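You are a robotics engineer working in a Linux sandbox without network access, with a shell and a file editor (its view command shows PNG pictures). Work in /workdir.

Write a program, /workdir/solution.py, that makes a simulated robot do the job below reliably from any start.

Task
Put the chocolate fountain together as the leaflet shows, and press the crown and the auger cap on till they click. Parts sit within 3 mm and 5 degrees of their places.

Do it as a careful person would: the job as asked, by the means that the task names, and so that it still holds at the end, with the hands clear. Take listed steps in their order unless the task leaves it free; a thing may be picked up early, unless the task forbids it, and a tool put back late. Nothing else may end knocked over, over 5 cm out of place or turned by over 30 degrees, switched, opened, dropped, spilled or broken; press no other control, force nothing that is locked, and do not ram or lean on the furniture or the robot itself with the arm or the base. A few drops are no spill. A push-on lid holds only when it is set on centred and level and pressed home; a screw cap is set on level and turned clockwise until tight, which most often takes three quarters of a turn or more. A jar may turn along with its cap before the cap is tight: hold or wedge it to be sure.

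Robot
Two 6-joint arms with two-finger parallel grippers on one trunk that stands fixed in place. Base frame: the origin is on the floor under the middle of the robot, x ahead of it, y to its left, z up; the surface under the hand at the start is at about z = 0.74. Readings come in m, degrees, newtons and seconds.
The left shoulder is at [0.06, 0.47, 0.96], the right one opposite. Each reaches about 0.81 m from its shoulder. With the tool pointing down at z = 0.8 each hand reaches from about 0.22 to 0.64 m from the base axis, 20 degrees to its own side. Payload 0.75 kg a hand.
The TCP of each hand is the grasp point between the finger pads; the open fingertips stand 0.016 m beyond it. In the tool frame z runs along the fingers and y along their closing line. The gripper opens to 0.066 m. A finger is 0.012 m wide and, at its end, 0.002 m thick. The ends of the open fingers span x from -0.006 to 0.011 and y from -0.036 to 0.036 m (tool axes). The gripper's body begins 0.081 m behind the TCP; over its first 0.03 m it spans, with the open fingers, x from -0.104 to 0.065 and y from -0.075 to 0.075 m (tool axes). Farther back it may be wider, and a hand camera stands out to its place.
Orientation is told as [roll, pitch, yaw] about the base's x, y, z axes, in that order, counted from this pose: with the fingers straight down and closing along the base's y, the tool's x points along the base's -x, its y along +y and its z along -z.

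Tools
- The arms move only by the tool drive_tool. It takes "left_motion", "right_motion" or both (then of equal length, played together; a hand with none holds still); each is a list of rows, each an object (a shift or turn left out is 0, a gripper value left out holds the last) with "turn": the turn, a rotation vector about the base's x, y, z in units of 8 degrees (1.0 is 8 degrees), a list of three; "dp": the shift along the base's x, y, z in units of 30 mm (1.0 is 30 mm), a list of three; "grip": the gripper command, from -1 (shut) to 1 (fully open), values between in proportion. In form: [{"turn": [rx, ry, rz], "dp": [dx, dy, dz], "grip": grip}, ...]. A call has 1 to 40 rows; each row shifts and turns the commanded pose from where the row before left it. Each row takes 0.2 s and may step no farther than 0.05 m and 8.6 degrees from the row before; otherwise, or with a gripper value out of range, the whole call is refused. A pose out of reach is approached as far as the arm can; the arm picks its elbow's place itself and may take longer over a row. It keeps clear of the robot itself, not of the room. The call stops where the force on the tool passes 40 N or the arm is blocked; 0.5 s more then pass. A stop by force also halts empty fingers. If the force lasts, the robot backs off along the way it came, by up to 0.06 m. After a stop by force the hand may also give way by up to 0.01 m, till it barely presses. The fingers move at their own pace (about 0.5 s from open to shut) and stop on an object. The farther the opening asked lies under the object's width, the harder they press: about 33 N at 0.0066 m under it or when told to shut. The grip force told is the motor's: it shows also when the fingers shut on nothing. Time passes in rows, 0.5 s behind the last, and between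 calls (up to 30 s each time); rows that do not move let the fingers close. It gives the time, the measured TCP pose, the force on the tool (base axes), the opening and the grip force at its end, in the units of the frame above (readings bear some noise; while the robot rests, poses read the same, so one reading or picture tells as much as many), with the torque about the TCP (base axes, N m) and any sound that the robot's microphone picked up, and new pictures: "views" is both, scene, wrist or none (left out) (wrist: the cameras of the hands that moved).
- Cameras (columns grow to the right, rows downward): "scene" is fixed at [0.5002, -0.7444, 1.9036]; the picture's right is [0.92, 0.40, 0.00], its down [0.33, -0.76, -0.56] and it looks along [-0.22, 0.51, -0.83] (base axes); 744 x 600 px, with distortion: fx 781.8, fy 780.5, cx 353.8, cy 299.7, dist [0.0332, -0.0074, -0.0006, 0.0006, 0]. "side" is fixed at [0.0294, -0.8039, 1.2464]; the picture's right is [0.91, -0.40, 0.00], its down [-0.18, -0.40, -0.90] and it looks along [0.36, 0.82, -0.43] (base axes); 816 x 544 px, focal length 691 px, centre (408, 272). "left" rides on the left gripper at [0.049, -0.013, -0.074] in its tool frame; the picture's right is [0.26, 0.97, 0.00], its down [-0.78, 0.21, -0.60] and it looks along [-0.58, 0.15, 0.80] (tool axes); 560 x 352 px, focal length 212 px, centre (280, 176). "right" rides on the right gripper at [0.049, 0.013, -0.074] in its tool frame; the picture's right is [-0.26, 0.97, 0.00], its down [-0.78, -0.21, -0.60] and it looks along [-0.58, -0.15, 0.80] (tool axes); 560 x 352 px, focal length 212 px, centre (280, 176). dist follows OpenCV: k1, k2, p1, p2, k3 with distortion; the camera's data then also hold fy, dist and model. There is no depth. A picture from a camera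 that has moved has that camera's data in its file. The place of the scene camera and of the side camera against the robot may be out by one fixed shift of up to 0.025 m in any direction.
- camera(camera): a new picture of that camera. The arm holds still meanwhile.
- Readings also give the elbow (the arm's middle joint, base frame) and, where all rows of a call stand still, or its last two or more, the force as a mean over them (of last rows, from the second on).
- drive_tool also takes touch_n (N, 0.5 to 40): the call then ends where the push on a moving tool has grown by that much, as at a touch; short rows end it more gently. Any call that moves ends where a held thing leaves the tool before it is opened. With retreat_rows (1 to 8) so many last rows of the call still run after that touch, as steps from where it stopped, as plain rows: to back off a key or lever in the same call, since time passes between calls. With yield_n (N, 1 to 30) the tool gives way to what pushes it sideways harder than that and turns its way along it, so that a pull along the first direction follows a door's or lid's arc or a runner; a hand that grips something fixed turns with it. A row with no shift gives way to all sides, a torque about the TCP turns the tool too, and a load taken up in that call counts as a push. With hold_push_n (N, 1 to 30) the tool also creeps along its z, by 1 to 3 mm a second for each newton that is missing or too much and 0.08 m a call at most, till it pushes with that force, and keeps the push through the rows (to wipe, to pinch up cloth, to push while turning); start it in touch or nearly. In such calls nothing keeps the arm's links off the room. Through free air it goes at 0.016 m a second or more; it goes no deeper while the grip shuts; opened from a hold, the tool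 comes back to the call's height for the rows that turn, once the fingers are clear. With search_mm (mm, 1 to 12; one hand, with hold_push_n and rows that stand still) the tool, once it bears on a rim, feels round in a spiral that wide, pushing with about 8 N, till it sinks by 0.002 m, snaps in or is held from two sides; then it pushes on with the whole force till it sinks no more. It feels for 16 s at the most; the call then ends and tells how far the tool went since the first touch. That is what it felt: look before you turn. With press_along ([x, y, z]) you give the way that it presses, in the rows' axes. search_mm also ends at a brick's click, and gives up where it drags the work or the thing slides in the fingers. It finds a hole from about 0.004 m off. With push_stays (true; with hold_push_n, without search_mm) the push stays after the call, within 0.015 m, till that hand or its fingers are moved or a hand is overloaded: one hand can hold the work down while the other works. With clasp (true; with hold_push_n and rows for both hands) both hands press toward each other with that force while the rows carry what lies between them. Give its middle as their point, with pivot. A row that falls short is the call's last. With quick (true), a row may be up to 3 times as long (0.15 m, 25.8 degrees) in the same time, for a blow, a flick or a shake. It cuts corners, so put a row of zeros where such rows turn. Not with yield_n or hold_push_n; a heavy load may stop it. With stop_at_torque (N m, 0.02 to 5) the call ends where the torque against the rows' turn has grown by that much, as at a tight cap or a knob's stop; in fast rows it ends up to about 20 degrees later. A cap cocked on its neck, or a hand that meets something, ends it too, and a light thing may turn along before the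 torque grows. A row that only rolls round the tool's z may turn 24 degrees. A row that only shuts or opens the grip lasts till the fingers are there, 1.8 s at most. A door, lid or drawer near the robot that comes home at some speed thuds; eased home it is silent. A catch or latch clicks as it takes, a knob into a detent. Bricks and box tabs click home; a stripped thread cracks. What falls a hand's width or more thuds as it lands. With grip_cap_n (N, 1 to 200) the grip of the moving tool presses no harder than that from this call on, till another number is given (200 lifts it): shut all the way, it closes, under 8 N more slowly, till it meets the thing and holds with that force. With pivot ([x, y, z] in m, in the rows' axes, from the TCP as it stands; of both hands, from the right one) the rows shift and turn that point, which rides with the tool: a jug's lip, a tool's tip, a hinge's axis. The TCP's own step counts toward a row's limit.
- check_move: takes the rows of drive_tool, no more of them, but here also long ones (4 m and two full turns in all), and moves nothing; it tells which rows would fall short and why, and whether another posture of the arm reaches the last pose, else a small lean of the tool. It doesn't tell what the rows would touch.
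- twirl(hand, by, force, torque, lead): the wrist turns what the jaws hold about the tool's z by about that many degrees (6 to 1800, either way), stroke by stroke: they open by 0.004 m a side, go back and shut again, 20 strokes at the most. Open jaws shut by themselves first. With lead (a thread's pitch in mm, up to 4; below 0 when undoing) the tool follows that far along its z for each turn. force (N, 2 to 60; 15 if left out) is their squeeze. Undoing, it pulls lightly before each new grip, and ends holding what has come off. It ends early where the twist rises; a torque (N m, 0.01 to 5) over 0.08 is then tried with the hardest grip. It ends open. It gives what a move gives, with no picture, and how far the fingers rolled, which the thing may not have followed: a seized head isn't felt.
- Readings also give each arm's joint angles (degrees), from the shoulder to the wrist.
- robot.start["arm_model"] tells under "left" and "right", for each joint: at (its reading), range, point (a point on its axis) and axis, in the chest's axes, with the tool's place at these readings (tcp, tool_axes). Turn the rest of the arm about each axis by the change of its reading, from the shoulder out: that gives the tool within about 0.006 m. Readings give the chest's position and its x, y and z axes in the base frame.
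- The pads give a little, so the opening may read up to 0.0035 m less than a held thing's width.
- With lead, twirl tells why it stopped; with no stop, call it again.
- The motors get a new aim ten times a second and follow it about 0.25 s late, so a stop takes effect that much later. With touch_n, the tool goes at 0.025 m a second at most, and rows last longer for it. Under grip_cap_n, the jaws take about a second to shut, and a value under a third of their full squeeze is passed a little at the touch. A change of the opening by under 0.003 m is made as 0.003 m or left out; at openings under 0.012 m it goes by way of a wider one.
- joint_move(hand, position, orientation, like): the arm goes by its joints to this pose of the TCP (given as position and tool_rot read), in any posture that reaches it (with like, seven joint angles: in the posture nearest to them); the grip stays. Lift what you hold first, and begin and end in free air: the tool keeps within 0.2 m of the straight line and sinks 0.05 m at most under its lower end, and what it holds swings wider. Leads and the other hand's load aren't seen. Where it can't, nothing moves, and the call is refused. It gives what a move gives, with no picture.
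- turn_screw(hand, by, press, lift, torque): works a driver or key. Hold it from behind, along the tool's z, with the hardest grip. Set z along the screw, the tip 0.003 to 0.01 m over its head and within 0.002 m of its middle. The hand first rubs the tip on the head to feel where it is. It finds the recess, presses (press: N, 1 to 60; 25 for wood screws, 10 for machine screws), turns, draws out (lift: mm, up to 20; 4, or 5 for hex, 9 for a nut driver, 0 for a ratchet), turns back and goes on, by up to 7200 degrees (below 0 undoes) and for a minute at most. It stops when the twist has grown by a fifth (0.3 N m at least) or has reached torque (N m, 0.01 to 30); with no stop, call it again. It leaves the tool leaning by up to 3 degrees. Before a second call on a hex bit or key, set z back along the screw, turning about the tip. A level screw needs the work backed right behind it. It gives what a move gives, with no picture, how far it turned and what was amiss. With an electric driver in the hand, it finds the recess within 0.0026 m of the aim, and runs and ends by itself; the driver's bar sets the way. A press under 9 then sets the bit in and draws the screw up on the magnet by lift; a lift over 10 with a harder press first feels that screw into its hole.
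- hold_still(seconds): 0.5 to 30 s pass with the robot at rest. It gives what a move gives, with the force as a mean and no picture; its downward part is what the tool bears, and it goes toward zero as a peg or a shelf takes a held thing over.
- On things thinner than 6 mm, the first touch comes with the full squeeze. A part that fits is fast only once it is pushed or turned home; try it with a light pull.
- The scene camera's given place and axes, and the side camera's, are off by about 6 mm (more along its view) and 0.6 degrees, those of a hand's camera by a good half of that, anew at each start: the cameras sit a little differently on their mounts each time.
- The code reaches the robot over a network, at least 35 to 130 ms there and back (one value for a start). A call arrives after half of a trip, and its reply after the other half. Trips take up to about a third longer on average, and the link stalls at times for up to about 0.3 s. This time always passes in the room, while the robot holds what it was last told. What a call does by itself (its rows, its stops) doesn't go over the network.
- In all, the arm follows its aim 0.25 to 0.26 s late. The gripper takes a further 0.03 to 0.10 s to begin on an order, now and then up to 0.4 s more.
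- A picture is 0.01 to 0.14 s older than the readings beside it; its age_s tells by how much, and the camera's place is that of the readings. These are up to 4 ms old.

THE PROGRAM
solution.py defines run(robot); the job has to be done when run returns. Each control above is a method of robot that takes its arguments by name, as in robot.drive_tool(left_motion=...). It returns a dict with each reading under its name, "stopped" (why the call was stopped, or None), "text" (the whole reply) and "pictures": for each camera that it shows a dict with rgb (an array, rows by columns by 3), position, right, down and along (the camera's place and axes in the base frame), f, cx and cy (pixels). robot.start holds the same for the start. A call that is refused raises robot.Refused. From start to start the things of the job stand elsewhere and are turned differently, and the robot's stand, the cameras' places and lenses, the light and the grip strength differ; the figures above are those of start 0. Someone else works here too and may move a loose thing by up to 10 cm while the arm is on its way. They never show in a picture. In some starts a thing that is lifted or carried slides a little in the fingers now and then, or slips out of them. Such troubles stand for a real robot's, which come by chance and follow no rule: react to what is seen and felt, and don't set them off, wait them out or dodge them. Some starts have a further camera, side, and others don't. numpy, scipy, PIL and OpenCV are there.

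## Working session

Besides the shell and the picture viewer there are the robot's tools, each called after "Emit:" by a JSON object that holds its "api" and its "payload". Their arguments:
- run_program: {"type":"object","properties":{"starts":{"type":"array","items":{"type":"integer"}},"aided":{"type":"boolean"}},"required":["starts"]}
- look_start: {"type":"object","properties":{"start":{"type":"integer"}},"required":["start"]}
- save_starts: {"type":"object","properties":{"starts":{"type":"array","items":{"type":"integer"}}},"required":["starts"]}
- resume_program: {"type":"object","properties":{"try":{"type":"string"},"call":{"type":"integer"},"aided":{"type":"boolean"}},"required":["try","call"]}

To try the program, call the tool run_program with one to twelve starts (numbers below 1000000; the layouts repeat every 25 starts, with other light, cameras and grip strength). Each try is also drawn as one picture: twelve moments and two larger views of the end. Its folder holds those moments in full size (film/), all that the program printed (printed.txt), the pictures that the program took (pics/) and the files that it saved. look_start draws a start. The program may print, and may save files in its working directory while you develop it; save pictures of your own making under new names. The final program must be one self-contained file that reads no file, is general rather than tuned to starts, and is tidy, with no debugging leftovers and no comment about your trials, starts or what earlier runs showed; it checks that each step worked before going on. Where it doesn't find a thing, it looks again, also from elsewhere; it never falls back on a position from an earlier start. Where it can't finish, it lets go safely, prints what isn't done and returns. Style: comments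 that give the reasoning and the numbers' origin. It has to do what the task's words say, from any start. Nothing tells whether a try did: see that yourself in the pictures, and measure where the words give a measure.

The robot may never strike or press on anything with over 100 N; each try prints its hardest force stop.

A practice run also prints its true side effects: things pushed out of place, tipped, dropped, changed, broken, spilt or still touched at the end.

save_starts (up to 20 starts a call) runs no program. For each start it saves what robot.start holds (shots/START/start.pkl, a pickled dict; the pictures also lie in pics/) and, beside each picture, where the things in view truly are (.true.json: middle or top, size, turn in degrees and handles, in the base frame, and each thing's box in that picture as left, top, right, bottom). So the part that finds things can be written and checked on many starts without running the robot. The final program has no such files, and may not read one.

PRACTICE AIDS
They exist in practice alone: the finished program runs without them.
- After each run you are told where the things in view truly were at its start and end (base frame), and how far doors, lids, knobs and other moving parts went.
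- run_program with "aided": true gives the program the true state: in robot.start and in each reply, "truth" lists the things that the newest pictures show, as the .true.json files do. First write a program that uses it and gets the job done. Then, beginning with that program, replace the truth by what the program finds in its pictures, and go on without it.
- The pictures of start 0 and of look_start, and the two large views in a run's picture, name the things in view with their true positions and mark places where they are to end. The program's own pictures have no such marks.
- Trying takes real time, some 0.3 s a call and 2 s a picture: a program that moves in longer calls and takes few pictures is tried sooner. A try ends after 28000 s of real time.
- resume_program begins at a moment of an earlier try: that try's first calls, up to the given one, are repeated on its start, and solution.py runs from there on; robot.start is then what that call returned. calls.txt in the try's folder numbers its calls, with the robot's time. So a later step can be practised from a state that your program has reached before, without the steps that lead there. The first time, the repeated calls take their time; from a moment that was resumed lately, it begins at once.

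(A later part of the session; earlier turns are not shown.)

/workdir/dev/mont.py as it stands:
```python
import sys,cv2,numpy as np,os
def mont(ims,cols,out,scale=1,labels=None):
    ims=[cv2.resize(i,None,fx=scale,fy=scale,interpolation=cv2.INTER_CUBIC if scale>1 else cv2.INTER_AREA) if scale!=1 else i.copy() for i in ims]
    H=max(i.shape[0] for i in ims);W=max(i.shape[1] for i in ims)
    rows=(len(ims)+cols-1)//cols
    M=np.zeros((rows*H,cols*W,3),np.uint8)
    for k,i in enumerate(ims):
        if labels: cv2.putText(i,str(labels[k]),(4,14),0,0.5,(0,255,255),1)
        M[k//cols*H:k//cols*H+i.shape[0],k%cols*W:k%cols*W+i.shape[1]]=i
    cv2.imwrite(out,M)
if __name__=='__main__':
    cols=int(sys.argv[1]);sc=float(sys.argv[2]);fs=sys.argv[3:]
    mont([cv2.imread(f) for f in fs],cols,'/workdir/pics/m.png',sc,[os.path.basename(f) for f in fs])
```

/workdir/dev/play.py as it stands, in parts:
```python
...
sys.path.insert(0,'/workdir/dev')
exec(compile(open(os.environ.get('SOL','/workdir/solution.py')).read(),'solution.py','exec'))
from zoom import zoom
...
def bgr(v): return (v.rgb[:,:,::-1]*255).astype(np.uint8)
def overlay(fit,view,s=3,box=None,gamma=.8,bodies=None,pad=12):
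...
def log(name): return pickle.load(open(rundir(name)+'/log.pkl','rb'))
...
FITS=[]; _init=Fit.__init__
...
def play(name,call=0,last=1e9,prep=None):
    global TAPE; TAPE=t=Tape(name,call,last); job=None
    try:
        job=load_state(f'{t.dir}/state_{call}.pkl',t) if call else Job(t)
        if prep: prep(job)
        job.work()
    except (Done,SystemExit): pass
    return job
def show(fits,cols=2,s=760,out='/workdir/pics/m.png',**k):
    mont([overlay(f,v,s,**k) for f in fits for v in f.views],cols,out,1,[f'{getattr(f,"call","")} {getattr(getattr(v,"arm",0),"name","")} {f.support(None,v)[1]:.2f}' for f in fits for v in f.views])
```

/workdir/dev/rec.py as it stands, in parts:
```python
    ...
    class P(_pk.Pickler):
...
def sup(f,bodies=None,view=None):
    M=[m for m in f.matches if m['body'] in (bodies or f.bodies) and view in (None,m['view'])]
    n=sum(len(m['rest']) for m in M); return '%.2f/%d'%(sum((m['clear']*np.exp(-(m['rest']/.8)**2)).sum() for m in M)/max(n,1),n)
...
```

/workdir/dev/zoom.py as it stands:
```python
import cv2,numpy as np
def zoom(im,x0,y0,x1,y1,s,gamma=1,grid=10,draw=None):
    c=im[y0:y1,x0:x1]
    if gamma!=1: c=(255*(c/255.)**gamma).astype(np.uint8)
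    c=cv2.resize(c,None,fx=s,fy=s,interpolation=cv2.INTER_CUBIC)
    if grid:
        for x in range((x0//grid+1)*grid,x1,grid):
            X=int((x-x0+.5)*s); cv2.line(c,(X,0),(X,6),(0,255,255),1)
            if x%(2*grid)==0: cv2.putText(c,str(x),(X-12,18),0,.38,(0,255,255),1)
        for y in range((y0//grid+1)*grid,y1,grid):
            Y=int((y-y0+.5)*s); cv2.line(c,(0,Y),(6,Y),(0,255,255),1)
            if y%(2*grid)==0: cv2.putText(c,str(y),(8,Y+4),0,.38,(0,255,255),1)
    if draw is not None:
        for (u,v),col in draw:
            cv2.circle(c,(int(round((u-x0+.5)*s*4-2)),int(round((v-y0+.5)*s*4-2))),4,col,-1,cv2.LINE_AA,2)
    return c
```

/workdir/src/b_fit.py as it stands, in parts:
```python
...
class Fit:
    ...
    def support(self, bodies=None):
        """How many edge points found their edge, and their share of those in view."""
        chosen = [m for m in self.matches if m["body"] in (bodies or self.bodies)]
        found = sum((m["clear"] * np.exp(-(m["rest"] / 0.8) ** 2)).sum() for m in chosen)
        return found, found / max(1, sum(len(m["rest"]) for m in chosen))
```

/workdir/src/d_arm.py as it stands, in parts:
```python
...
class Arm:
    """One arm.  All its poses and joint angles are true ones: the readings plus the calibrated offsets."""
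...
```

```bash
cd /workdir && ls runs/018_start1 | head -30 && cut -c1-210 runs/018_start1/notes.txt | head -120
```

```text
calls.txt
film
film.png
log.pkl
notes.txt
pics
printed.txt
solution.py
state_129.pkl
state_213.pkl
state_305.pkl
state_333.pkl
state_4.pkl
state_418.pkl
state_483.pkl
state_541.pkl
state_61.pkl
state_85.pkl
-- recover [call 0]
== [call 4] t=5 bearing
  locate True 14 views 0.60/7865 base [456.9, -65.7, 739.8] [('bea', np.float64(0.69)), ('sma', np.float64(0.68)), ('tow', np.float64(0.66)), ('lar', np.float64(0.62)), ('cap', np.float64(0.61)), ('spa', np.flo
  pick bearing right 8.0 [30.0, 0.0, 0.0] room 39.7 at [333.6, -171.2, 740.0]
  hover moved [3.7, 2.1, -0.1] 0.76/77
    settle z 8 x2 [-0.2, 0.3, 2.1]
  in hand [-0.5, -0.4, -0.2] turn [-0.1, 1.3, -0.0] 0.76/89 w 25.5
  in hand [-0.0, 0.0, 0.2] turn [0.0, 0.2, -0.0] 0.76/89 w 25.5
  see  [-2.8, -6.0, 108.3] [0.3, 1.0] true [-3.0, -6.0, 108.0] tilt 1 0.75/92 0.59/23 | fountain 0.81/301 0.68/346 inn [-0.4, -1.5, -1.6] [-0.5, 0.9, -1.8]
    settle z 106 x1 [-0.2, 1.4, -0.6]
  in hand [-0.1, 0.0, 0.1] turn [0.0, -0.0, -0.0] 0.74/91 w 25.5
  see  [-0.3, 1.1, 105.6] [0.2, 0.1] true [0.0, 1.0, 105.0] tilt 2 0.74/91 0.58/21 | fountain 0.83/301 0.67/333 inn [0.1, -0.2, 0.1] [-0.1, 0.2, -0.2]
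    settle z 106 x4 [0.1, -0.2, 0.9]
    down z 95 [-0.4, -0.7, -0.1] F [1.2, 2.4, 4.1]
    down z 81 [0.4, -0.1, -0.6] F [2.0, 1.4, 3.1]
    down z 73 [1.1, 0.4, 5.6] F [-3.9, -4.1, 13.1]
  released
  see  [0.7, 0.2, 77.6] [-0.4, -0.4] true [1.0, 0.0, 78.0] tilt 0 0.66/70 0.63/42 | fountain 0.73/333 0.69/333 inn [-0.3, 0.1, -0.3] [0.1, -0.1, 0.2]
== [call 61] t=94 auger
  pick auger left 100.0 [40.0, 0.0, 0.0] room 14.0 at [500.7, 127.3, 740.0]
  hover moved [0.9, 0.5, 0.0] 0.55/249
    settle z 100 x2 [0.2, -1.5, -0.3]
  in hand [0.4, 0.6, -0.8] turn [3.3, 0.6, 3.9] 0.63/293 w 25.5
  in hand [0.3, -0.1, -0.6] turn [-3.8, 0.5, -4.7] 0.63/292 w 25.5
  see  [-3.2, -4.3, 106.8] [0.9, 0.1] true [-2.0, -4.0, 107.0] tilt 1 0.64/290 0.57/253 | fountain 0.73/123 0.71/434 inn [0.3, -0.4, -1.4] [-0.4, -0.2, -0.2]
    settle z 106 x1 [0.6, -1.4, 0.4]
  in hand [0.0, 0.1, -0.2] turn [-1.9, 0.1, -2.2] 0.63/288 w 25.5
  see  [0.9, -1.6, 106.2] [0.1, 0.7] true [1.0, 0.0, 106.0] tilt 1 0.62/289 0.55/249 | fountain 0.75/123 0.70/444 inn [0.1, -0.1, -0.2] [0.3, -0.1, 0.3]
    settle z 106 x3 [-0.6, -0.0, 0.9]
    down z 95 [-0.7, 0.2, 0.7] F [2.0, -2.2, 2.9]
    down z 82 [-0.0, 0.2, 4.4] F [1.4, -0.9, 6.9]
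  released
  see  [-0.2, 0.4, 85.8] [0.5, -0.3] true [0.0, 0.0, 86.0] tilt 0 0.58/266 0.54/277 | fountain 0.78/151 0.70/425 inn [-0.1, 0.2, -0.2] [0.0, -0.0, 0.0]
== [call 85] t=135 tower
  pick tower left 90.0 [55.0, 0.0, 0.0] room 37.0 at [380.1, 80.3, 740.0]
  hover moved [8.6, 3.8, 0.0] 0.62/172
    settle z 90 x2 [-0.5, -0.4, -0.5]
  in hand [0.0, -1.6, -2.1] turn [0.6, 0.2, -1.5] 0.24/191 w 35.2
  in hand [-0.3, 0.5, 1.3] turn [-0.2, -0.8, 0.2] 0.72/191 w 35.2
  see  [4.3, 1.9, 269.7] [-0.8, -0.2] true [2.0, 1.0, 268.0] tilt 1 0.71/190 0.75/123 | fountain 0.00/0 0.64/368 inn [-0.1, -0.3, 0.3] [-0.1, 0.7, 0.1]
    settle z 269 x4 [-1.3, 0.1, 0.3]
    settle z 224 x1 [0.4, -0.9, 0.8]
  in hand [-0.1, 0.1, 0.2] turn [-0.0, -0.2, 0.1] 0.74/191 w 35.2
  see  [-0.1, -0.4, 224.5] [0.1, 0.4] true [-1.0, 0.0, 223.0] tilt 0 0.74/190 0.68/186 | fountain 0.00/0 0.63/339 inn [-0.3, 0.2, -0.3] [-0.1, 0.0, 0.2]
    settle z 224 x5 [0.2, 0.4, 0.7]
    down z 213 [0.4, 0.2, -0.4] F [1.6, -0.1, 1.8]
    down z 198 [0.1, -0.3, 1.3] F [1.0, 0.2, 2.4]
    down z 186 [0.0, -0.6, 0.6] F [0.3, -0.8, 2.4]
    down z 172 [-0.7, -0.6, 0.4] F [0.6, -1.6, 1.6]
    down z 159 [-0.5, -0.8, -0.8] F [0.6, 0.2, 1.4]
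    down z 144 [-0.4, -0.1, 0.1] F [0.8, -0.6, 2.3]
    down z 130 [-0.4, -1.0, 0.0] F [0.8, -1.8, 2.0]
    down z 116 [-1.2, -1.0, -0.2] F [1.3, -0.9, 1.3]
    down z 102 [-0.9, -2.2, 3.4] F [0.7, -1.9, 3.7]
    down z 91 [1.9, -6.3, 14.0] F [1.3, -0.7, 8.6]
  in hand [1.8, 0.6, -2.2] turn [-0.2, 1.9, 0.4] 0.65/189 w 35.2
  see  [-0.8, -2.8, 104.9] [0.4, -0.7] true [0.0, -4.0, 104.0] tilt 1 0.69/190 0.70/151 | fountain 0.58/56 0.72/138 inn [-0.4, 0.1, -0.4] [-0.1, 0.0, -0.0]
    settle z 108 x1 [0.2, 0.1, 0.3]
    down z 94 [-1.3, 0.8, -1.3] F [1.5, -0.8, 1.6]
    down z 79 [-1.7, -0.2, -0.9] F [1.5, -1.3, 1.9]
    down z 64 [0.2, -1.4, 2.7] F [-2.4, 3.4, 5.2]
  released
  see  [-0.1, -0.5, 66.7] [0.1, -0.1] true [0.0, 0.0, 66.0] tilt 0 0.69/174 0.74/146 | fountain 0.72/182 0.78/153 inn [0.0, -0.3, 0.1] [0.1, 0.1, 0.1]
== [call 129] t=204 large tier
  pick large tier right 25.0 [48.0, 0.0, 0.0] room 20.2 at [488.4, -241.5, 740.0]
  hover moved [3.4, 0.3, -0.0] 0.65/255
    settle z 25 x4 [-0.0, 0.8, -0.4]
  in hand [-0.4, -0.0, -0.2] turn [-0.2, 0.3, 0.2] 0.57/294 w 44.8
  in hand [-0.0, 0.0, 0.2] turn [-0.0, -0.2, 0.1] 0.65/293 w 44.8
  see  [0.8, 3.9, 272.6] [0.1, -0.8] true [1.0, 3.0, 272.0] tilt 1 0.63/294 0.76/122 | fountain 0.00/0 0.76/237 inn [0.5, 0.3, -0.7] [0.5, 0.2, 0.1]
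    settle z 269 x2 [-1.1, 0.6, -1.1]
    settle z 238 x1 [-0.1, -0.9, -1.5]
  in hand [0.1, 0.1, -0.1] turn [-0.0, 0.3, 0.0] 0.64/294 w 44.8
  see  [-0.0, -0.8, 236.6] [0.2, 0.3] true [0.0, -2.0, 236.0] tilt 1 0.63/294 0.60/148 | fountain 0.38/9 0.83/184 inn [0.0, 0.2, 0.1] [0.0, -0.0, 0.2]
    settle z 238 x1 [-0.2, -0.0, -1.3]
    down z 227 [1.3, 1.7, 7.4] F [-1.4, -0.7, 5.3]
  in hand [0.2, -0.0, -0.4] turn [0.1, 1.1, -0.2] 0.63/293 w 44.8
  see  [0.3, 1.4, 234.4] [0.3, -0.0] true [1.0, 0.0, 234.0] tilt 0 0.63/294 0.62/150 | fountain 0.61/9 0.80/186 inn [-0.4, 0.1, -0.1] [-0.1, 0.0, 0.3]
    settle z 238 x5 [-0.2, 0.3, 0.6]
    down z 227 [0.6, 2.5, 7.4] F [0.1, 2.7, 9.2]
  in hand [0.1, -0.0, -0.1] turn [0.0, 0.3, -0.0] 0.61/295 w 44.8
  see  [0.4, 2.6, 234.6] [0.1, -1.1] true [1.0, 1.0, 234.0] tilt 1 0.60/294 0.61/154 | fountain 0.61/9 0.71/201 inn [-0.0, 0.1, 0.2] [-0.1, 0.1, 0.1]
    settle z 238 x1 [0.0, 0.3, -0.2]
    down z 227 [0.6, 1.4, 7.5] F [0.5, 0.8, 6.4]
  in hand [0.3, -0.0, -0.4] turn [0.0, 1.2, -0.0] 0.62/294 w 44.4
  see  [0.6, 1.4, 234.6] [0.4, 0.0] true [2.0, 0.0, 234.0] tilt 0 0.62/294 0.59/153 | fountain 0.75/9 0.78/195 inn [0.0, -0.0, 0.0] [-0.1, 0.1, 0.0]
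    settle z 238 x5 [0.6, 0.8, 0.6]
    down z 227 [1.0, 1.4, 7.5] F [0.1, 0.0, 6.6]
  in hand [0.4, -0.0, -0.4] turn [0.1, 1.4, -0.1] 0.60/299 w 44.4
  see  [0.9, 1.4, 234.4] [0.7, -0.1] true [2.0, 0.0, 234.0] tilt 0 0.60/298 0.61/153 | fountain 0.60/9 0.76/207 inn [-0.1, 0.0, -0.0] [-0.1, -0.0, 0.2]
    settle z 238 x2 [0.2, -0.6, 1.2]
    down z 227 [1.8, 1.3, 7.5] F [-0.1, 0.3, 7.4]
  in hand [0.3, -0.1, -0.5] turn [0.1, 1.3, -0.1] 0.62/305 w 44.4
  see  [1.6, 0.9, 234.6] [0.7, 0.1] true [3.0, 0.0, 234.0] tilt 0 0.61/305 0.58/153 | fountain 0.49/9 0.77/207 inn [0.1, -0.0, 0.0] [-0.1, 0.1, 0.1]
    settle z 238 x3 [0.0, 0.2, 0.3]
    down z 227 [1.8, 2.4, 7.0] F [0.3, -1.6, 6.1]
  in hand [0.3, 0.2, -0.7] turn [-0.2, 1.9, 0.2] 0.58/308 w 44.0
  see  [0.9, 1.7, 234.2] [1.0, 0.2] true [2.0, 1.0, 234.0] tilt 1 0.58/309 0.59/153 | fountain 0.56/7 0.76/207 inn [-0.1, -0.2, -0.1] [0.0, 0.1, -0.0]
    settle z 238 x1 [-0.1, 0.5, -0.5]
    down z 227 [0.9, 1.7, 8.2] F [0.4, 0.0, 7.0]
  in hand [0.1, 0.0, -0.2] turn [-0.1, 0.3, 0.1] 0.59/309 w 43.7
  see  [0.6, 1.5, 235.1] [-0.4, -0.4] true [1.0, 1.0, 235.0] tilt 1 0.59/309 0.59/154 | fountain 0.47/7 0.73/207 inn [-0.0, -0.0, -0.1] [-0.0, 0.1, 0.1]
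    settle z 238 x4 [-0.4, 0.4, -0.7]
    down z 227 [0.5, 1.9, 7.3] F [-0.1, 0.3, 7.8]
  in hand [0.4, -0.2, -0.9] turn [0.3, 2.4, -0.4] 0.56/315 w 43.7
  see  [0.1, 1.2, 234.4] [0.8, 1.1] true [1.0, 1.0, 234.0] tilt 2 0.56/314 0.61/149 | fountain 0.50/8 0.76/208 inn [-0.1, -0.1, -0.1] [0.0, 0.1, -0.0]
    settle z 238 x5 [-0.7, 0.1, -0.8]
    down z 227 [-0.2, -0.3, 2.4] F [0.1, 1.6, 3.0]
    down z 215 [0.2, 0.1, 2.6] F [1.1, 0.9, 1.8]
    down z 204 [0.2, -0.5, 0.1] F [1.0, 2.2, 3.0]
    down z 190 [1.2, 0.6, 0.9] F [0.5, 1.1, 3.0]
    down z 177 [0.4, -0.7, 0.3] F [1.1, -0.5, 1.5]
    down z 163 [-0.3, -0.8, -0.5] F [1.0, 1.9, 3.0]
    down z 149 [0.3, -0.0, -0.2] F [0.8, 0.9, 3.1]
    down z 134 [-0.5, -0.4, 0.0] F [0.5, 2.0, 3.1]
    down z 120 [0.1, -0.5, 0.1] F [1.2, 1.6, 2.9]
    down z 106 [0.2, -0.5, 0.1] F [1.3, 0.4, 3.4]
  released
  see  [0.1, -1.4, 105.7] [0.2, 0.4] true [1.0, -1.0, 106.0] tilt 0 0.61/219 0.54/106 | fountain 0.72/197 0.69/165 inn [0.3, -0.5, -0.8] [-0.1, 0.1, -0.2]
== [call 213] t=324 spacer
```

```bash
cd /workdir && cut -c1-170 runs/018_start1/notes.txt | tail -n +121 | grep -v "in hand" | awk '/see /{sub(/\| fountain.*/,"")}1' | head -150
```

```text
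  pick spacer left 8.5 [40.0, 0.0, 30.0] room 19.1 at [427.6, 178.7, 740.0]
  hover moved [0.7, -0.2, -0.2] 0.68/179
    settle z 8 x2 [-0.2, 1.0, -0.1]
  see  [-2.7, -0.7, 276.5] [-0.0, -0.3] true [-2.0, -2.0, 276.0] tilt 1 0.58/223 0.69/64 
    settle z 269 x4 [0.6, 0.4, -0.5]
    settle z 238 x3 [-0.4, 0.4, 0.2]
  see  [0.3, 0.2, 237.9] [-0.0, 0.1] true [1.0, 0.0, 237.0] tilt 0 0.63/208 0.53/59 
    settle z 238 x5 [-0.6, 2.3, -2.2]
    down z 227 [1.4, -2.2, 7.0] F [7.1, -8.3, 10.1]
  see  [1.4, -1.5, 233.7] [-0.4, 1.0] true [2.0, -3.0, 234.0] tilt 1 0.57/207 0.66/60 
    settle z 238 x2 [0.7, 0.1, 1.1]
    down z 227 [1.9, -2.1, 8.0] F [-3.4, 4.8, 7.2]
  see  [2.3, -3.1, 235.1] [-1.0, 0.9] true [3.0, -4.0, 235.0] tilt 1 0.58/207 0.66/60 
    settle z 238 x2 [0.4, -0.2, 1.5]
    down z 227 [3.0, -2.3, 7.6] F [3.9, -5.6, 10.6]
  see  [3.1, -2.4, 235.0] [-0.6, 0.6] true [4.0, -4.0, 235.0] tilt 0 0.58/205 0.61/60 
    settle z 238 x3 [0.5, 0.2, -0.5]
    down z 227 [2.1, -2.8, 7.8] F [5.9, -6.5, 11.6]
  see  [2.4, -3.0, 235.2] [-0.7, 0.6] true [4.0, -5.0, 235.0] tilt 1 0.61/206 0.66/59 
    settle z 238 x2 [0.6, -0.2, -0.2]
    down z 227 [2.2, -2.8, 8.6] F [6.3, -4.8, 11.6]
  see  [2.3, -3.0, 235.7] [-0.4, 1.1] true [3.0, -5.0, 235.0] tilt 1 0.61/205 0.68/60 
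    settle z 238 x5 [0.5, 0.7, 0.5]
    down z 227 [1.7, -1.2, 8.3] F [2.1, -3.3, 9.2]
  see  [1.9, -1.1, 235.4] [-0.7, 0.7] true [3.0, -3.0, 235.0] tilt 1 0.62/205 0.67/59 
    settle z 238 x5 [-1.7, 1.5, -2.1]
    down z 227 [1.6, -3.2, 8.7] F [2.6, -3.7, 10.7]
  see  [1.8, -3.4, 235.8] [-0.7, 0.9] true [3.0, -5.0, 235.0] tilt 1 0.63/208 0.65/60 
    settle z 238 x5 [-1.6, -0.6, 1.0]
    down z 227 [0.1, -2.6, 8.7] F [4.3, -4.1, 11.4]
  see  [0.5, -2.7, 235.9] [-0.3, 0.8] true [2.0, -5.0, 235.0] tilt 1 0.60/207 0.65/59 
    settle z 238 x3 [-0.0, 0.5, 1.2]
    down z 227 [1.9, -1.8, 8.7] F [3.9, -4.9, 9.4]
  see  [2.1, -2.1, 235.8] [-0.5, 0.8] true [3.0, -4.0, 235.0] tilt 0 0.60/207 0.65/60 
    settle z 238 x5 [1.0, -0.1, -1.2]
    down z 227 [2.8, -2.2, 8.9] F [5.0, -6.7, 11.7]
  TROUBLE the spacer doesn't go on 0.64/595
-- recover [call 299]
== [call 305] t=470 spacer
  see  [-0.7, 0.1, 283.1] [0.7, -0.4] true [1.0, -2.0, 282.0] tilt 1 0.58/216 0.51/62 
    settle z 269 x3 [0.8, -0.8, 0.3]
    settle z 238 x5 [-1.2, 0.9, -2.7]
  see  [-0.7, 1.3, 235.1] [-0.3, -0.1] true [0.0, 0.0, 234.0] tilt 0 0.58/202 0.67/59 
    settle z 238 x2 [0.4, -0.2, 0.0]
    down z 227 [-0.2, -0.2, 0.5] F [1.3, -0.3, 3.3]
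    down z 213 [-0.4, -0.2, 0.4] F [0.4, -1.0, 3.4]
    down z 200 [-0.5, -0.7, 0.0] F [1.2, -1.1, 3.8]
    down z 186 [-0.8, -1.4, -0.6] F [0.9, -0.9, 3.4]
    down z 171 [-0.3, -0.4, -1.0] F [1.9, -2.0, 3.3]
    down z 156 [-0.4, 0.2, 0.9] F [0.6, -1.3, 2.4]
    down z 143 [-1.5, 0.5, -0.2] F [1.8, -2.1, 2.4]
    down z 131 [-0.3, -1.0, 6.1] F [0.2, 0.0, 8.9]
  released
  see  [-0.1, -0.2, 135.9] [-0.2, 0.9] true [1.0, -1.0, 136.0] tilt 0 0.71/118 0.74/62 
== [call 333] t=510 medium tier
  pick medium tier right 25.0 [40.0, 0.0, 0.0] room 40.9 at [358.8, -313.9, 740.0]
  hover moved [5.2, -1.8, -0.0] 0.73/250
    settle z 25 x2 [0.7, 0.0, 1.0]
  see  [0.9, 0.5, 270.9] [0.3, 0.4] true [3.0, 0.0, 270.0] tilt 0 0.69/283 0.61/113 
    settle z 269 x1 [-0.7, 0.7, -1.1]
    settle z 238 x2 [-0.3, 0.8, 0.4]
  see  [0.4, 1.7, 238.2] [-0.1, -0.1] true [2.0, 0.0, 238.0] tilt 0 0.70/283 0.63/136 
    settle z 238 x2 [-0.5, 0.3, -0.4]
    down z 227 [0.6, 3.3, 7.3] F [1.9, 2.4, 7.7]
  see  [0.3, 2.7, 234.3] [0.0, -1.0] true [2.0, 1.0, 234.0] tilt 1 0.70/284 0.64/135 
    settle z 238 x3 [-0.5, -0.2, -1.3]
    down z 227 [1.7, 1.7, 6.8] F [-0.1, 1.0, 7.8]
  see  [1.5, 1.7, 233.9] [1.9, 0.5] true [3.0, 1.0, 234.0] tilt 2 0.69/292 0.70/134 
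    settle z 238 x5 [-0.2, 0.1, 1.3]
    down z 227 [1.6, 2.9, 7.3] F [1.3, 1.6, 8.0]
  see  [0.9, 2.3, 234.5] [0.6, -0.9] true [3.0, 1.0, 234.0] tilt 1 0.72/293 0.63/133 
    settle z 238 x1 [-0.6, 0.3, -0.2]
    down z 227 [2.8, 1.9, 7.8] F [0.0, 0.5, 7.7]
  see  [2.1, 1.7, 234.7] [0.6, 0.5] true [4.0, 1.0, 234.0] tilt 1 0.69/298 0.67/132 
    settle z 238 x1 [0.3, -0.1, -1.5]
    down z 227 [2.0, 1.9, 7.3] F [0.2, 2.1, 7.6]
  see  [1.8, 1.6, 234.4] [1.2, 0.3] true [4.0, 1.0, 234.0] tilt 1 0.61/305 0.72/132 
    settle z 238 x5 [0.3, 0.2, 1.0]
    down z 227 [2.2, 1.7, 8.0] F [-0.2, 1.1, 8.2]
  see  [1.8, 1.5, 234.6] [0.5, 0.1] true [4.0, 1.0, 234.0] tilt 1 0.62/309 0.66/133 
    settle z 238 x2 [-0.1, -0.5, 0.5]
    down z 227 [1.3, 0.9, 7.8] F [0.9, 1.9, 8.1]
  see  [1.3, 0.8, 234.9] [-0.3, -0.0] true [3.0, 1.0, 234.0] tilt 0 0.64/310 0.65/134 
    settle z 238 x5 [-1.3, -0.0, 0.5]
    down z 227 [1.1, 2.1, 8.0] F [-0.3, -0.2, 7.7]
  see  [1.4, 2.5, 235.3] [-0.3, -1.0] true [3.0, 2.0, 235.0] tilt 1 0.65/313 0.63/131 
    settle z 238 x5 [-0.9, -0.1, 0.3]
    down z 227 [1.1, 1.7, 7.7] F [1.4, 0.5, 6.7]
  see  [1.2, 1.7, 234.7] [0.8, 0.3] true [3.0, 2.0, 234.0] tilt 1 0.63/312 0.70/133 
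    settle z 238 x5 [0.5, 1.1, -1.7]
    down z 227 [2.2, 1.8, 7.7] F [1.2, 1.1, 8.4]
  TROUBLE the medium tier doesn't go on 0.67/699
-- recover [call 412]
== [call 418] t=637 medium tier
  see  [-1.1, 0.6, 277.6] [0.8, 1.0] true [1.0, 1.0, 276.0] tilt 2 0.64/314 0.67/105 
    settle z 269 x1 [-0.7, 0.6, 1.0]
    settle z 238 x1 [-0.4, -0.2, 0.5]
  see  [-0.5, -0.4, 237.5] [0.8, -0.1] true [1.0, -1.0, 237.0] tilt 1 0.65/314 0.60/136 
    settle z 238 x1 [0.2, -0.3, 0.0]
    down z 227 [1.2, 1.3, 7.5] F [1.4, 1.4, 7.9]
  see  [1.3, 1.0, 234.6] [-0.2, -0.9] true [2.0, 1.0, 234.0] tilt 1 0.65/314 0.62/139 
    settle z 238 x5 [-0.7, -0.1, -1.3]
    down z 227 [1.4, 1.9, 8.3] F [0.5, 1.1, 8.9]
  see  [1.8, 2.7, 235.6] [-0.8, -0.5] true [3.0, 3.0, 235.0] tilt 1 0.65/314 0.59/143 
    settle z 238 x1 [0.6, 0.1, -0.1]
    down z 227 [2.6, 2.1, 8.3] F [-0.4, 1.4, 9.4]
  see  [2.5, 1.9, 235.6] [-0.0, -0.3] true [4.0, 2.0, 235.0] tilt 1 0.62/315 0.60/142 
    settle z 238 x1 [-0.2, -0.1, 0.5]
    down z 227 [2.0, 1.4, 8.3] F [1.5, 3.6, 8.8]
  see  [2.0, 2.0, 235.2] [0.0, 0.4] true [4.0, 2.0, 234.0] tilt 1 0.62/318 0.60/144 
    settle z 238 x4 [-0.2, 0.1, 0.2]
    down z 227 [2.0, 1.6, 8.9] F [0.2, -0.2, 7.5]
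  see  [2.2, 1.5, 235.8] [-0.7, -0.5] true [4.0, 2.0, 235.0] tilt 1 0.65/317 0.57/139 
    settle z 238 x1 [-0.4, 0.5, -0.1]
    down z 227 [1.2, 1.3, 8.2] F [0.9, 1.3, 7.4]
  see  [1.3, 1.3, 235.3] [-0.0, -0.3] true [3.0, 2.0, 234.0] tilt 1 0.61/318 0.59/139 
    settle z 238 x1 [0.3, 0.4, 1.2]
    down z 227 [1.1, 1.1, 8.2] F [-0.3, 1.8, 7.5]
  see  [1.2, 1.1, 235.2] [0.3, -0.4] true [3.0, 1.0, 234.0] tilt 1 0.61/318 0.60/138 
    settle z 238 x1 [0.3, -0.4, 0.9]
    down z 227 [1.4, 1.5, 8.1] F [0.4, 0.2, 7.7]
  see  [1.4, 1.3, 235.5] [-0.4, -1.0] true [3.0, 2.0, 234.0] tilt 1 0.59/320 0.64/138 
    settle z 238 x5 [0.6, -0.9, 0.1]
    down z 227 [2.5, -0.2, 8.9] F [0.0, 0.9, 7.6]
  see  [2.6, 0.3, 235.7] [-0.7, -0.5] true [4.0, 1.0, 234.0] tilt 1 0.59/320 0.63/139 
    settle z 238 x3 [0.1, 0.7, -0.3]
    down z 227 [3.2, 2.0, 8.7] F [-0.6, 0.1, 8.6]
  TROUBLE the medium tier doesn't go on 0.64/721
-- recover [call 477]
== [call 483] t=715 medium tier
  see  [-1.1, -1.7, 275.9] [1.1, 1.8] true [2.0, 0.0, 274.0] tilt 3 0.59/323 0.71/106 
    settle z 269 x2 [-0.2, 1.2, 0.2]
    settle z 238 x1 [-1.0, 0.4, 1.1]
  see  [-1.0, 0.7, 237.8] [0.5, -0.0] true [1.0, 1.0, 237.0] tilt 1 0.56/324 0.65/144 
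    settle z 238 x4 [-0.6, 0.3, -0.2]
    down z 227 [2.1, 1.3, 8.8] F [0.7, -0.5, 8.0]
  see  [1.3, 1.3, 235.9] [0.0, -1.4] true [3.0, 2.0, 235.0] tilt 2 0.56/323 0.64/144 
    settle z 238 x1 [-0.2, 0.2, 0.9]
    down z 227 [2.3, 0.8, 9.0] F [0.4, 0.2, 7.0]
  see  [3.0, 1.1, 235.9] [0.1, -1.3] true [5.0, 2.0, 235.0] tilt 1 0.57/323 0.68/144 
    settle z 238 x4 [-0.1, -0.1, 0.9]
    down z 227 [2.5, 1.5, 8.8] F [1.6, -0.5, 7.7]
  see  [2.9, 1.8, 236.0] [0.4, -1.9] true [5.0, 2.0, 235.0] tilt 2 0.55/324 0.72/146 
    settle z 238 x5 [-0.3, 0.4, 0.7]
    down z 227 [2.3, 1.8, 9.1] F [-0.5, -0.4, 8.2]
  see  [2.7, 1.7, 235.7] [0.2, -1.4] true [5.0, 2.0, 235.0] tilt 1 0.58/324 0.68/144 
    settle z 238 x2 [0.5, 0.2, -0.3]
    down z 227 [2.1, 0.6, 8.3] F [0.8, 0.2, 6.5]
  see  [2.7, 1.4, 235.6] [-0.2, -1.3] true [5.0, 2.0, 235.0] tilt 1 0.55/324 0.68/144 
    settle z 238 x4 [-0.1, 0.5, 0.6]
```

View /workdir/runs/018_start1/film.png

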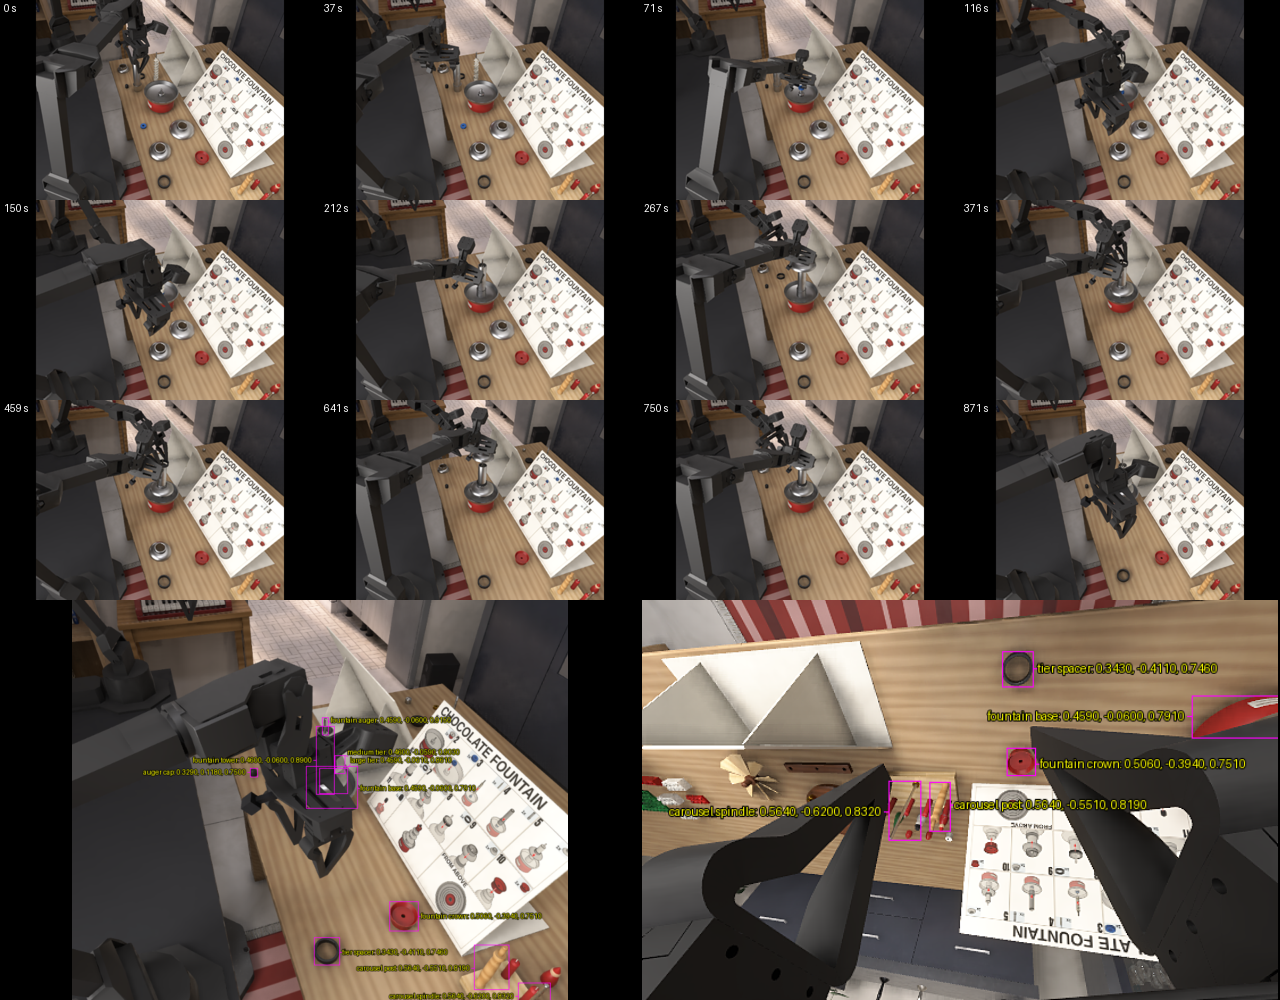

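```bash
cd /workdir && for r in 012_start1 012_start16 012_start22; do echo == $r; grep -E "trimmed|tier|spacer" runs/$r/printed.txt | cut -c1-150 | sed 's/sup.*//' | head -24; done; tail -12 runs/018_start1/notes.txt | cut -c1-200;  grep -n -A8 "call 541" runs/018_start1/notes.txt | cut -c1-200
```

```text
== 012_start1
  trimmed [0.7, -0.8, -3.3]  z 97 [1.9, 0.3, 2.8]    z 86 [1.9, 1.0, 0.4]    z 74 [1.8, 1.0, 2.5]  
  trimmed [0.6, -0.4, -8.1]  z 97 [0.7, -0.4, 0.9]    z 84 [1.9, -2.7, 9.5]  
  trimmed [-1.6, 1.9, -11.6]  z 215 [-0.9, -0.3, 11.1]  
  trimmed [0.0, -1.6, -8.3]  z 215 [0.2, -1.9, 0.9]    z 202 [2.1, -2.8, 7.8]  
[call 162] large tier right 25.0 [58.0, 0.0, 80.0] room 4.0
== 012_start16
  trimmed [-0.0, 0.2, -5.2]  z 97 [0.6, -0.5, 1.4]    z 84 [1.6, -1.3, 3.4]    z 74 [1.8, -1.5, 3.0]  
  trimmed [0.1, 0.2, -0.4]  z 97 [0.2, 0.3, 0.5]    z 84 [0.4, -0.3, 2.8]  
  trimmed [0.1, -0.1, -0.8]  z 215 [0.1, 0.3, -0.3]    z 201 [0.3, 0.2, 0.5]    z 187 [-0.8, 0.9, -1.1]    z 171 [-0.6, 0.5, 2.1]    z 159 [-0.9, 0.8,
[call 130] large tier right 25.0 [48.0, 0.0, 0.0] room 45.29999923706055
  trimmed [0.3, 0.6, -1.3]  z 229 [1.7, 2.6, 6.0]  
  trimmed [0.2, -0.2, -2.8]  z 229 [1.2, 1.6, 6.6]  
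  trimmed [0.2, -0.9, -6.1]  z 229 [0.3, -0.6, 2.5]    z 217 [0.5, 0.2, 3.1]    z 207 [0.1, 0.2, 0.2]    z 193 [-0.9, 0.2, -0.8]    z 178 [-0.4, -0.6,
[call 204] spacer left 8.5 [40.0, 0.0, 0.0] room 10.0
  trimmed [-1.0, 1.1, -4.8]  z 229 [0.3, 0.1, 4.2]  
  trimmed [0.2, 0.0, -5.2]  z 229 [2.0, -1.2, 4.0]  
  trimmed [0.0, -0.3, -2.0]  z 229 [0.4, -0.3, 1.9]    z 217 [0.1, -0.3, 0.7]    z 204 [0.2, -0.0, 0.3]    z 190 [-0.1, 0.2, 1.0]    z 177 [0.1, 0.7, 
[call 264] medium tier right 25.0 [45.0, 0.0, 0.0] room 39.7
  trimmed [-1.4, -0.6, -2.3]  z 229 [-0.1, 0.5, -0.4]    z 215 [-0.8, 0.2, -1.4]    z 199 [-0.0, 0.2, 1.6]    z 187 [-0.6, 0.1, -1.1]    z 172 [-0.4, 
[call 302] spacer left 8.5 [40.0, 0.0, 0.0] room 39.099998474121094
  trimmed [-0.2, -0.2, -3.1]  z 229 [0.2, -1.0, 2.8]    z 218 [0.8, -1.2, 1.9]    z 202 [0.6, 1.0, 1.9]    z 189 [-0.7, 0.5, 2.6]    z 178 [-0.0, 0.4,
[call 338] small tier left 25.0 [40.0, 0.0, 0.0] room 44.5
  trimmed [1.1, 0.6, -3.5]  z 229 [3.6, -0.1, 5.3]  
  trimmed [0.1, -0.1, -4.5]  z 229 [0.1, -0.0, 1.8]    z 217 [-0.1, 0.2, 0.5]    z 203 [-0.7, -0.1, -0.1]    z 189 [-0.7, 0.4, 1.0]  
== 012_start22
  trimmed [-1.6, 1.3, -4.8]  z 97 [-0.8, 0.7, 4.1]  
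  trimmed [-0.1, 0.1, -5.2]  z 97 [0.4, -0.7, 4.0]  
  trimmed [1.0, -0.7, -4.6]  z 97 [1.6, -1.5, 4.4]  
  trimmed [-0.6, 1.0, -4.6]  z 97 [1.2, -0.9, 4.7]  
    settle z 238 x5 [-146.4, -347.8, -238.2]
  !! drive_tool stopped in row 2 (right hand): the force on the tool passed its limit at 51 N (the readings are from after the stop); the commanded pose is now the measured one None
  TROUBLE the right arm was stopped: stopped in row 2 (right hand): the force on the tool passed its limit at 51 N (the readings are from after the stop); the commanded pose is now the measured one 0.
-- recover [call 570]
  TROUBLE the robot refused a call: it found no way there; nothing moved 0.64/546
-- recover [call 575]
  TROUBLE the robot refused a call: it found no way there; nothing moved 0.64/546
-- recover [call 578]
  TROUBLE the robot refused a call: it found no way there; nothing moved 0.64/546
-- recover [call 581]
  TROUBLE the robot refused a call: it found no way there; nothing moved 0.64/546
  !! drive_tool None thud
327:== [call 541] t=786 spacer
328-  pick spacer right 8.5 [30.0, 0.0, 0.0] room 26.2 at [328.4, -436.6, 740.0]
329-  hover moved [5.8, -5.9, -0.2] 0.63/181
330-    settle z 8 x1 [-0.8, -1.1, -0.6]
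331-  in hand [0.7, -0.4, 1.3] turn [-0.6, -1.8, 0.4] 0.56/234 w 44.0
332-  in hand [-0.3, -0.0, 0.4] turn [-0.1, -0.3, 0.0] 0.61/235 w 44.0
333-  see  [-129.4, -373.6, 71.5] [-1.9, -1.5] true [-122.0, -374.0, 72.0] tilt 1 0.61/239 0.37/26 | fountain 0.00/0 0.62/282 inn [0.3, -0.0, 0.2] [0.2, -0.1, -0.1]
334-    settle z 269 x5 [-133.1, -366.4, -224.2]
335-    settle z 238 x5 [-139.6, -356.1, -232.6]
```

```bash
cd /workdir && python - <<'E'
import re
s=open('dev/play.py').read()
s=s.replace('{f.support(None,v)[1]:.2f}','{sup(f,None,v)}')
s=s.replace("exec(compile(open(os.environ","os.environ.setdefault('NOTES','/tmp/notes.txt')\nexec(compile(open(os.environ")
open('dev/play.py','w').write(s)
E
cd dev && cat > /tmp/t.py <<'E'
import sys; sys.path.insert(0,'/workdir/dev')
from play import *
job=play('018_start1',333,365)
C=[f for f in FITS if isinstance(f,Calibration)]
print(len(C),[f.call for f in C])
f=C[2]
mont([overlay(f,f.views[0],1.4,(0,0,560,352)),overlay(f,f.views[1],1.4,(0,0,560,352)),overlay(f,f.views[0],780),zoom(bgr(f.views[1]),200,100,360,220,4.8,.8,0,[])],2,'/workdir/pics/m.png')
E
python /tmp/t.py
```

```text
4 [345, 350, 355, 361]
```

View /workdir/pics/m.png

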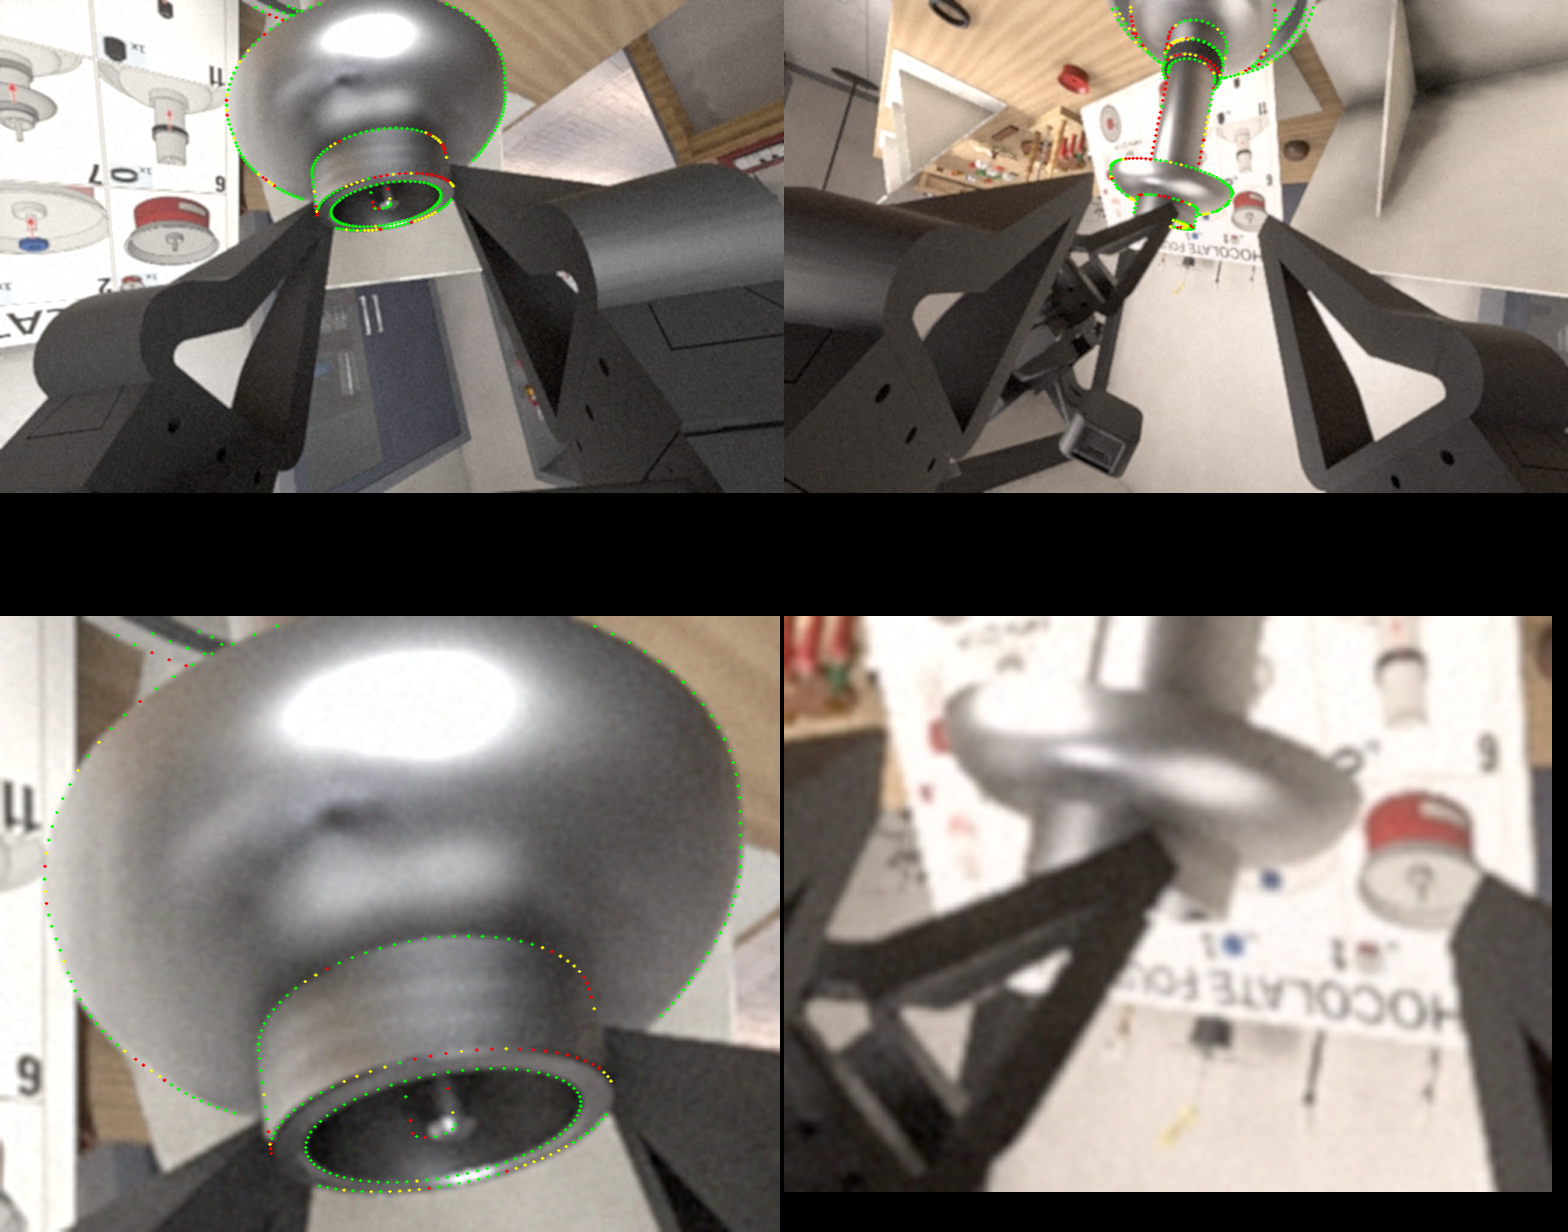

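```bash
cd /workdir/dev && cat > /tmp/t.py <<'E'
import sys; sys.path.insert(0,'/workdir/dev')
from play import *
L=log('018_start1')
for i in range(541,556):
    n,k,r=L[i]
    if n=='camera' : continue
    print(i,n,list(k)[:1],len(list(k.values())[0]),r.get('time_s'),r.get('right_position'),r.get('right_joint angles'),r.get('stopped'),[l for l in r['text'].split('\n') if ':' not in l[:22]][:2])
n,k,r=L[549]
print(L[549][2]['text'][:900])
A=[]
_d=Arm.drive
def d(s,aims,*a,**k): A.append((TAPE.i,np.degrees(np.array(aims)).round(1))); return _d(s,aims,*a,**k)
Arm.drive=d
import play as P
TAPE=None
def prep(job): globals()['TAPE']=P.TAPE
job=play('018_start1',541,551,prep)
for i,a in A:
    if len(a)>15 and i>546: print(i+1,len(a)); print(a[::2])
E
python /tmp/t.py
```

```text
542 drive_tool ['left_motion'] 28 792.6 [0.434, -0.101, 0.9464] [44.8, 12.8, 0.0, 118.8, 2.5, -13.8, 4.9] None ["left joints allow a turn about the tool's z of: [170.0, -170.0]"]
543 drive_tool ['right_motion'] 30 799.4 [0.3081, -0.441, 0.8035] [7.3, -0.5, 0.0, 163.4, 2.8, -14.4, 6.1] None ["right joints allow a turn about the tool's z of: [130.0, -140.0]"]
545 drive_tool ['right_motion'] 10 802.3 [0.3368, -0.4477, 0.7634] [5.3, 16.1, 0.0, 157.6, 2.2, -25.4, 6.1] None ["right joints allow a turn about the tool's z of: [170.0, -180.0]"]
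546 drive_tool ['right_motion'] 4 803.9 [0.337, -0.4475, 0.7635] [5.6, 16.1, 0.0, 157.7, 3.1, -25.5, 5.8] None ["right joints allow a turn about the tool's z of: [170.0, -180.0]"]
547 drive_tool ['right_motion'] 4 805.3 [0.336, -0.4446, 0.806] [6.1, 2.0, 0.0, 158.4, 5.6, -12.7, 3.9] None ["right joints allow a turn about the tool's z of: [170.0, -180.0]"]
549 drive_tool ['right_motion'] 34 806.8 [0.3346, -0.4411, 0.8348] [6.3, -7.1, 0.0, 157.1, 15.4, -1.4, -6.2] None ["right hand out of reach, approached as far as the arm can: row 2 (row 2: the arm can't take that pose from this posture; short by 0.016 m and 0.0 degrees)", "right joints allow a turn about the tool's z of: [220.0, -200.0]"]
550 drive_tool ['left_motion'] 25 812.5 [0.3359, -0.4409, 0.8359] [6.3, -7.2, 0.0, 156.9, 15.7, -1.4, -6.3] None ["left joints allow a turn about the tool's z of: [170.0, -170.0]"]
553 drive_tool ['right_motion'] 6 815.2 [0.339, -0.4401, 0.8161] [7.5, -1.1, 0.0, 156.1, 21.5, -5.4, -11.1] None ["right joints allow a turn about the tool's z of: [190.0, -170.0]"]
554 drive_tool ['right_motion'] 6 817.3 [0.3371, -0.4386, 0.8138] [8.9, -0.6, 0.0, 156.5, 30.0, -6.8, -19.4] None ["right joints allow a turn about the tool's z of: [200.0, -160.0]"]
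555 drive_tool ['right_motion'] 6 819.5 [0.3341, -0.4368, 0.8105] [9.7, 0.1, 0.0, 157.1, 28.6, -8.1, -17.8] None ["right joints allow a turn about the tool's z of: [190.0, -160.0]"]
time_s: 806.8
left_position: [0.2639, 0.4122, 1.0746]
left_tool_rot: [-2.7, 3.2, -14.2]
left_force: [3.1, -0.9, 0.5]
left_ft_torque: [-0.03, -0.07, -0.02]
left_grip_width: 0.0636
left_grasp_force: 0.0
left_joint angles: [13.3, -25.7, 0.0, 112.3, 2.7, 96.6, -0.6]
left_elbow: [-0.014, 0.488, 1.2559]
right_position: [0.3346, -0.4411, 0.8348]
right_tool_rot: [5.3, -31.0, -4.6]
right_force: [-1.5, 1.5, -4.9]
right_ft_torque: [-0.02, -0.14, 0.03]
right_grip_width: 0.044
right_grasp_force: 32.6
right_joint angles: [6.3, -7.1, 0.0, 157.1, 15.4, -1.4, -6.2]
right_elbow: [0.0819, -0.468, 1.265]
right hand out of reach, approached as far as the arm can: row 2 (row 2: the arm can't take that pose from this posture; short by 0.016 m and 0.0 degrees)
right joints allow a turn about the tool's z of: [220.0, -200.0]
chest position: [0.0001, -0.0002, 0.96]
chest axes: [[1.0, 0.0, 0.0], [0.0, 1.0, 0.0], [
549 34
[[  5.1  -5.3 156.6   2.3  -4.4   6.3]
 [  5.1 -17.8 153.5   2.3  11.4   6.3]
 [  5.1 -26.8 148.4   2.3  25.5   6.3]
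 [  5.1 -32.4 141.8   2.3  37.7   6.3]
 [  5.1 -35.4 134.2   2.3  48.4   6.3]
 [  5.1 -36.3 125.6   2.3  57.9   6.3]
 [  7.6 -32.6 123.7   2.3  56.4   6.3]
 [ 11.5 -26.7 119.5   2.3  54.7   5.4]
 [ 15.5 -20.9 114.9   2.3  53.6   5.3]
 [ 19.4 -15.2 109.8   2.3  53.2   5.3]
 [ 23.3  -9.6 104.2   2.3  53.8   5.2]
 [ 27.3  -4.   98.1   2.3  54.5   5.1]
 [ 31.2   1.6  91.4   2.3  55.7   5.1]
 [ 35.2   7.3  83.9   2.3  57.6   5. ]
 [ 39.1  13.2  75.5   2.3  60.1   4.9]
 [ 43.1  19.7  65.9   2.3  63.5   4.9]
 [ 45.1  23.2  60.3   2.3  65.6   4.8]]
550 25
[[-13.4 -26.3 112.1  -2.8  96.5   0.3]
 [-15.2 -24.2 110.3  -2.8  92.9   0.3]
 [-19.1 -21.4 108.3  -2.8  87.    0.3]
 [-22.9 -18.5 106.5  -2.8  80.9   0.3]
 [-26.7 -15.6 104.7  -2.8  74.6   0.3]
 [-30.5 -12.6 103.   -2.8  68.3   0.3]
 [-34.3  -9.5 101.3  -2.8  61.8   0.3]
 [-38.1  -6.2  99.4  -2.8  55.3   0.3]
 [-41.9  -2.7  97.3  -2.8  48.8   0.3]
 [-45.7   1.1  95.   -2.8  42.3   0.3]
 [-49.5   5.2  92.3  -2.8  35.9   0.3]
 [-51.4   7.3  90.7  -2.8  32.7   0.3]
 [-51.4   9.1  97.3  -2.8  25.5   0.3]]
```

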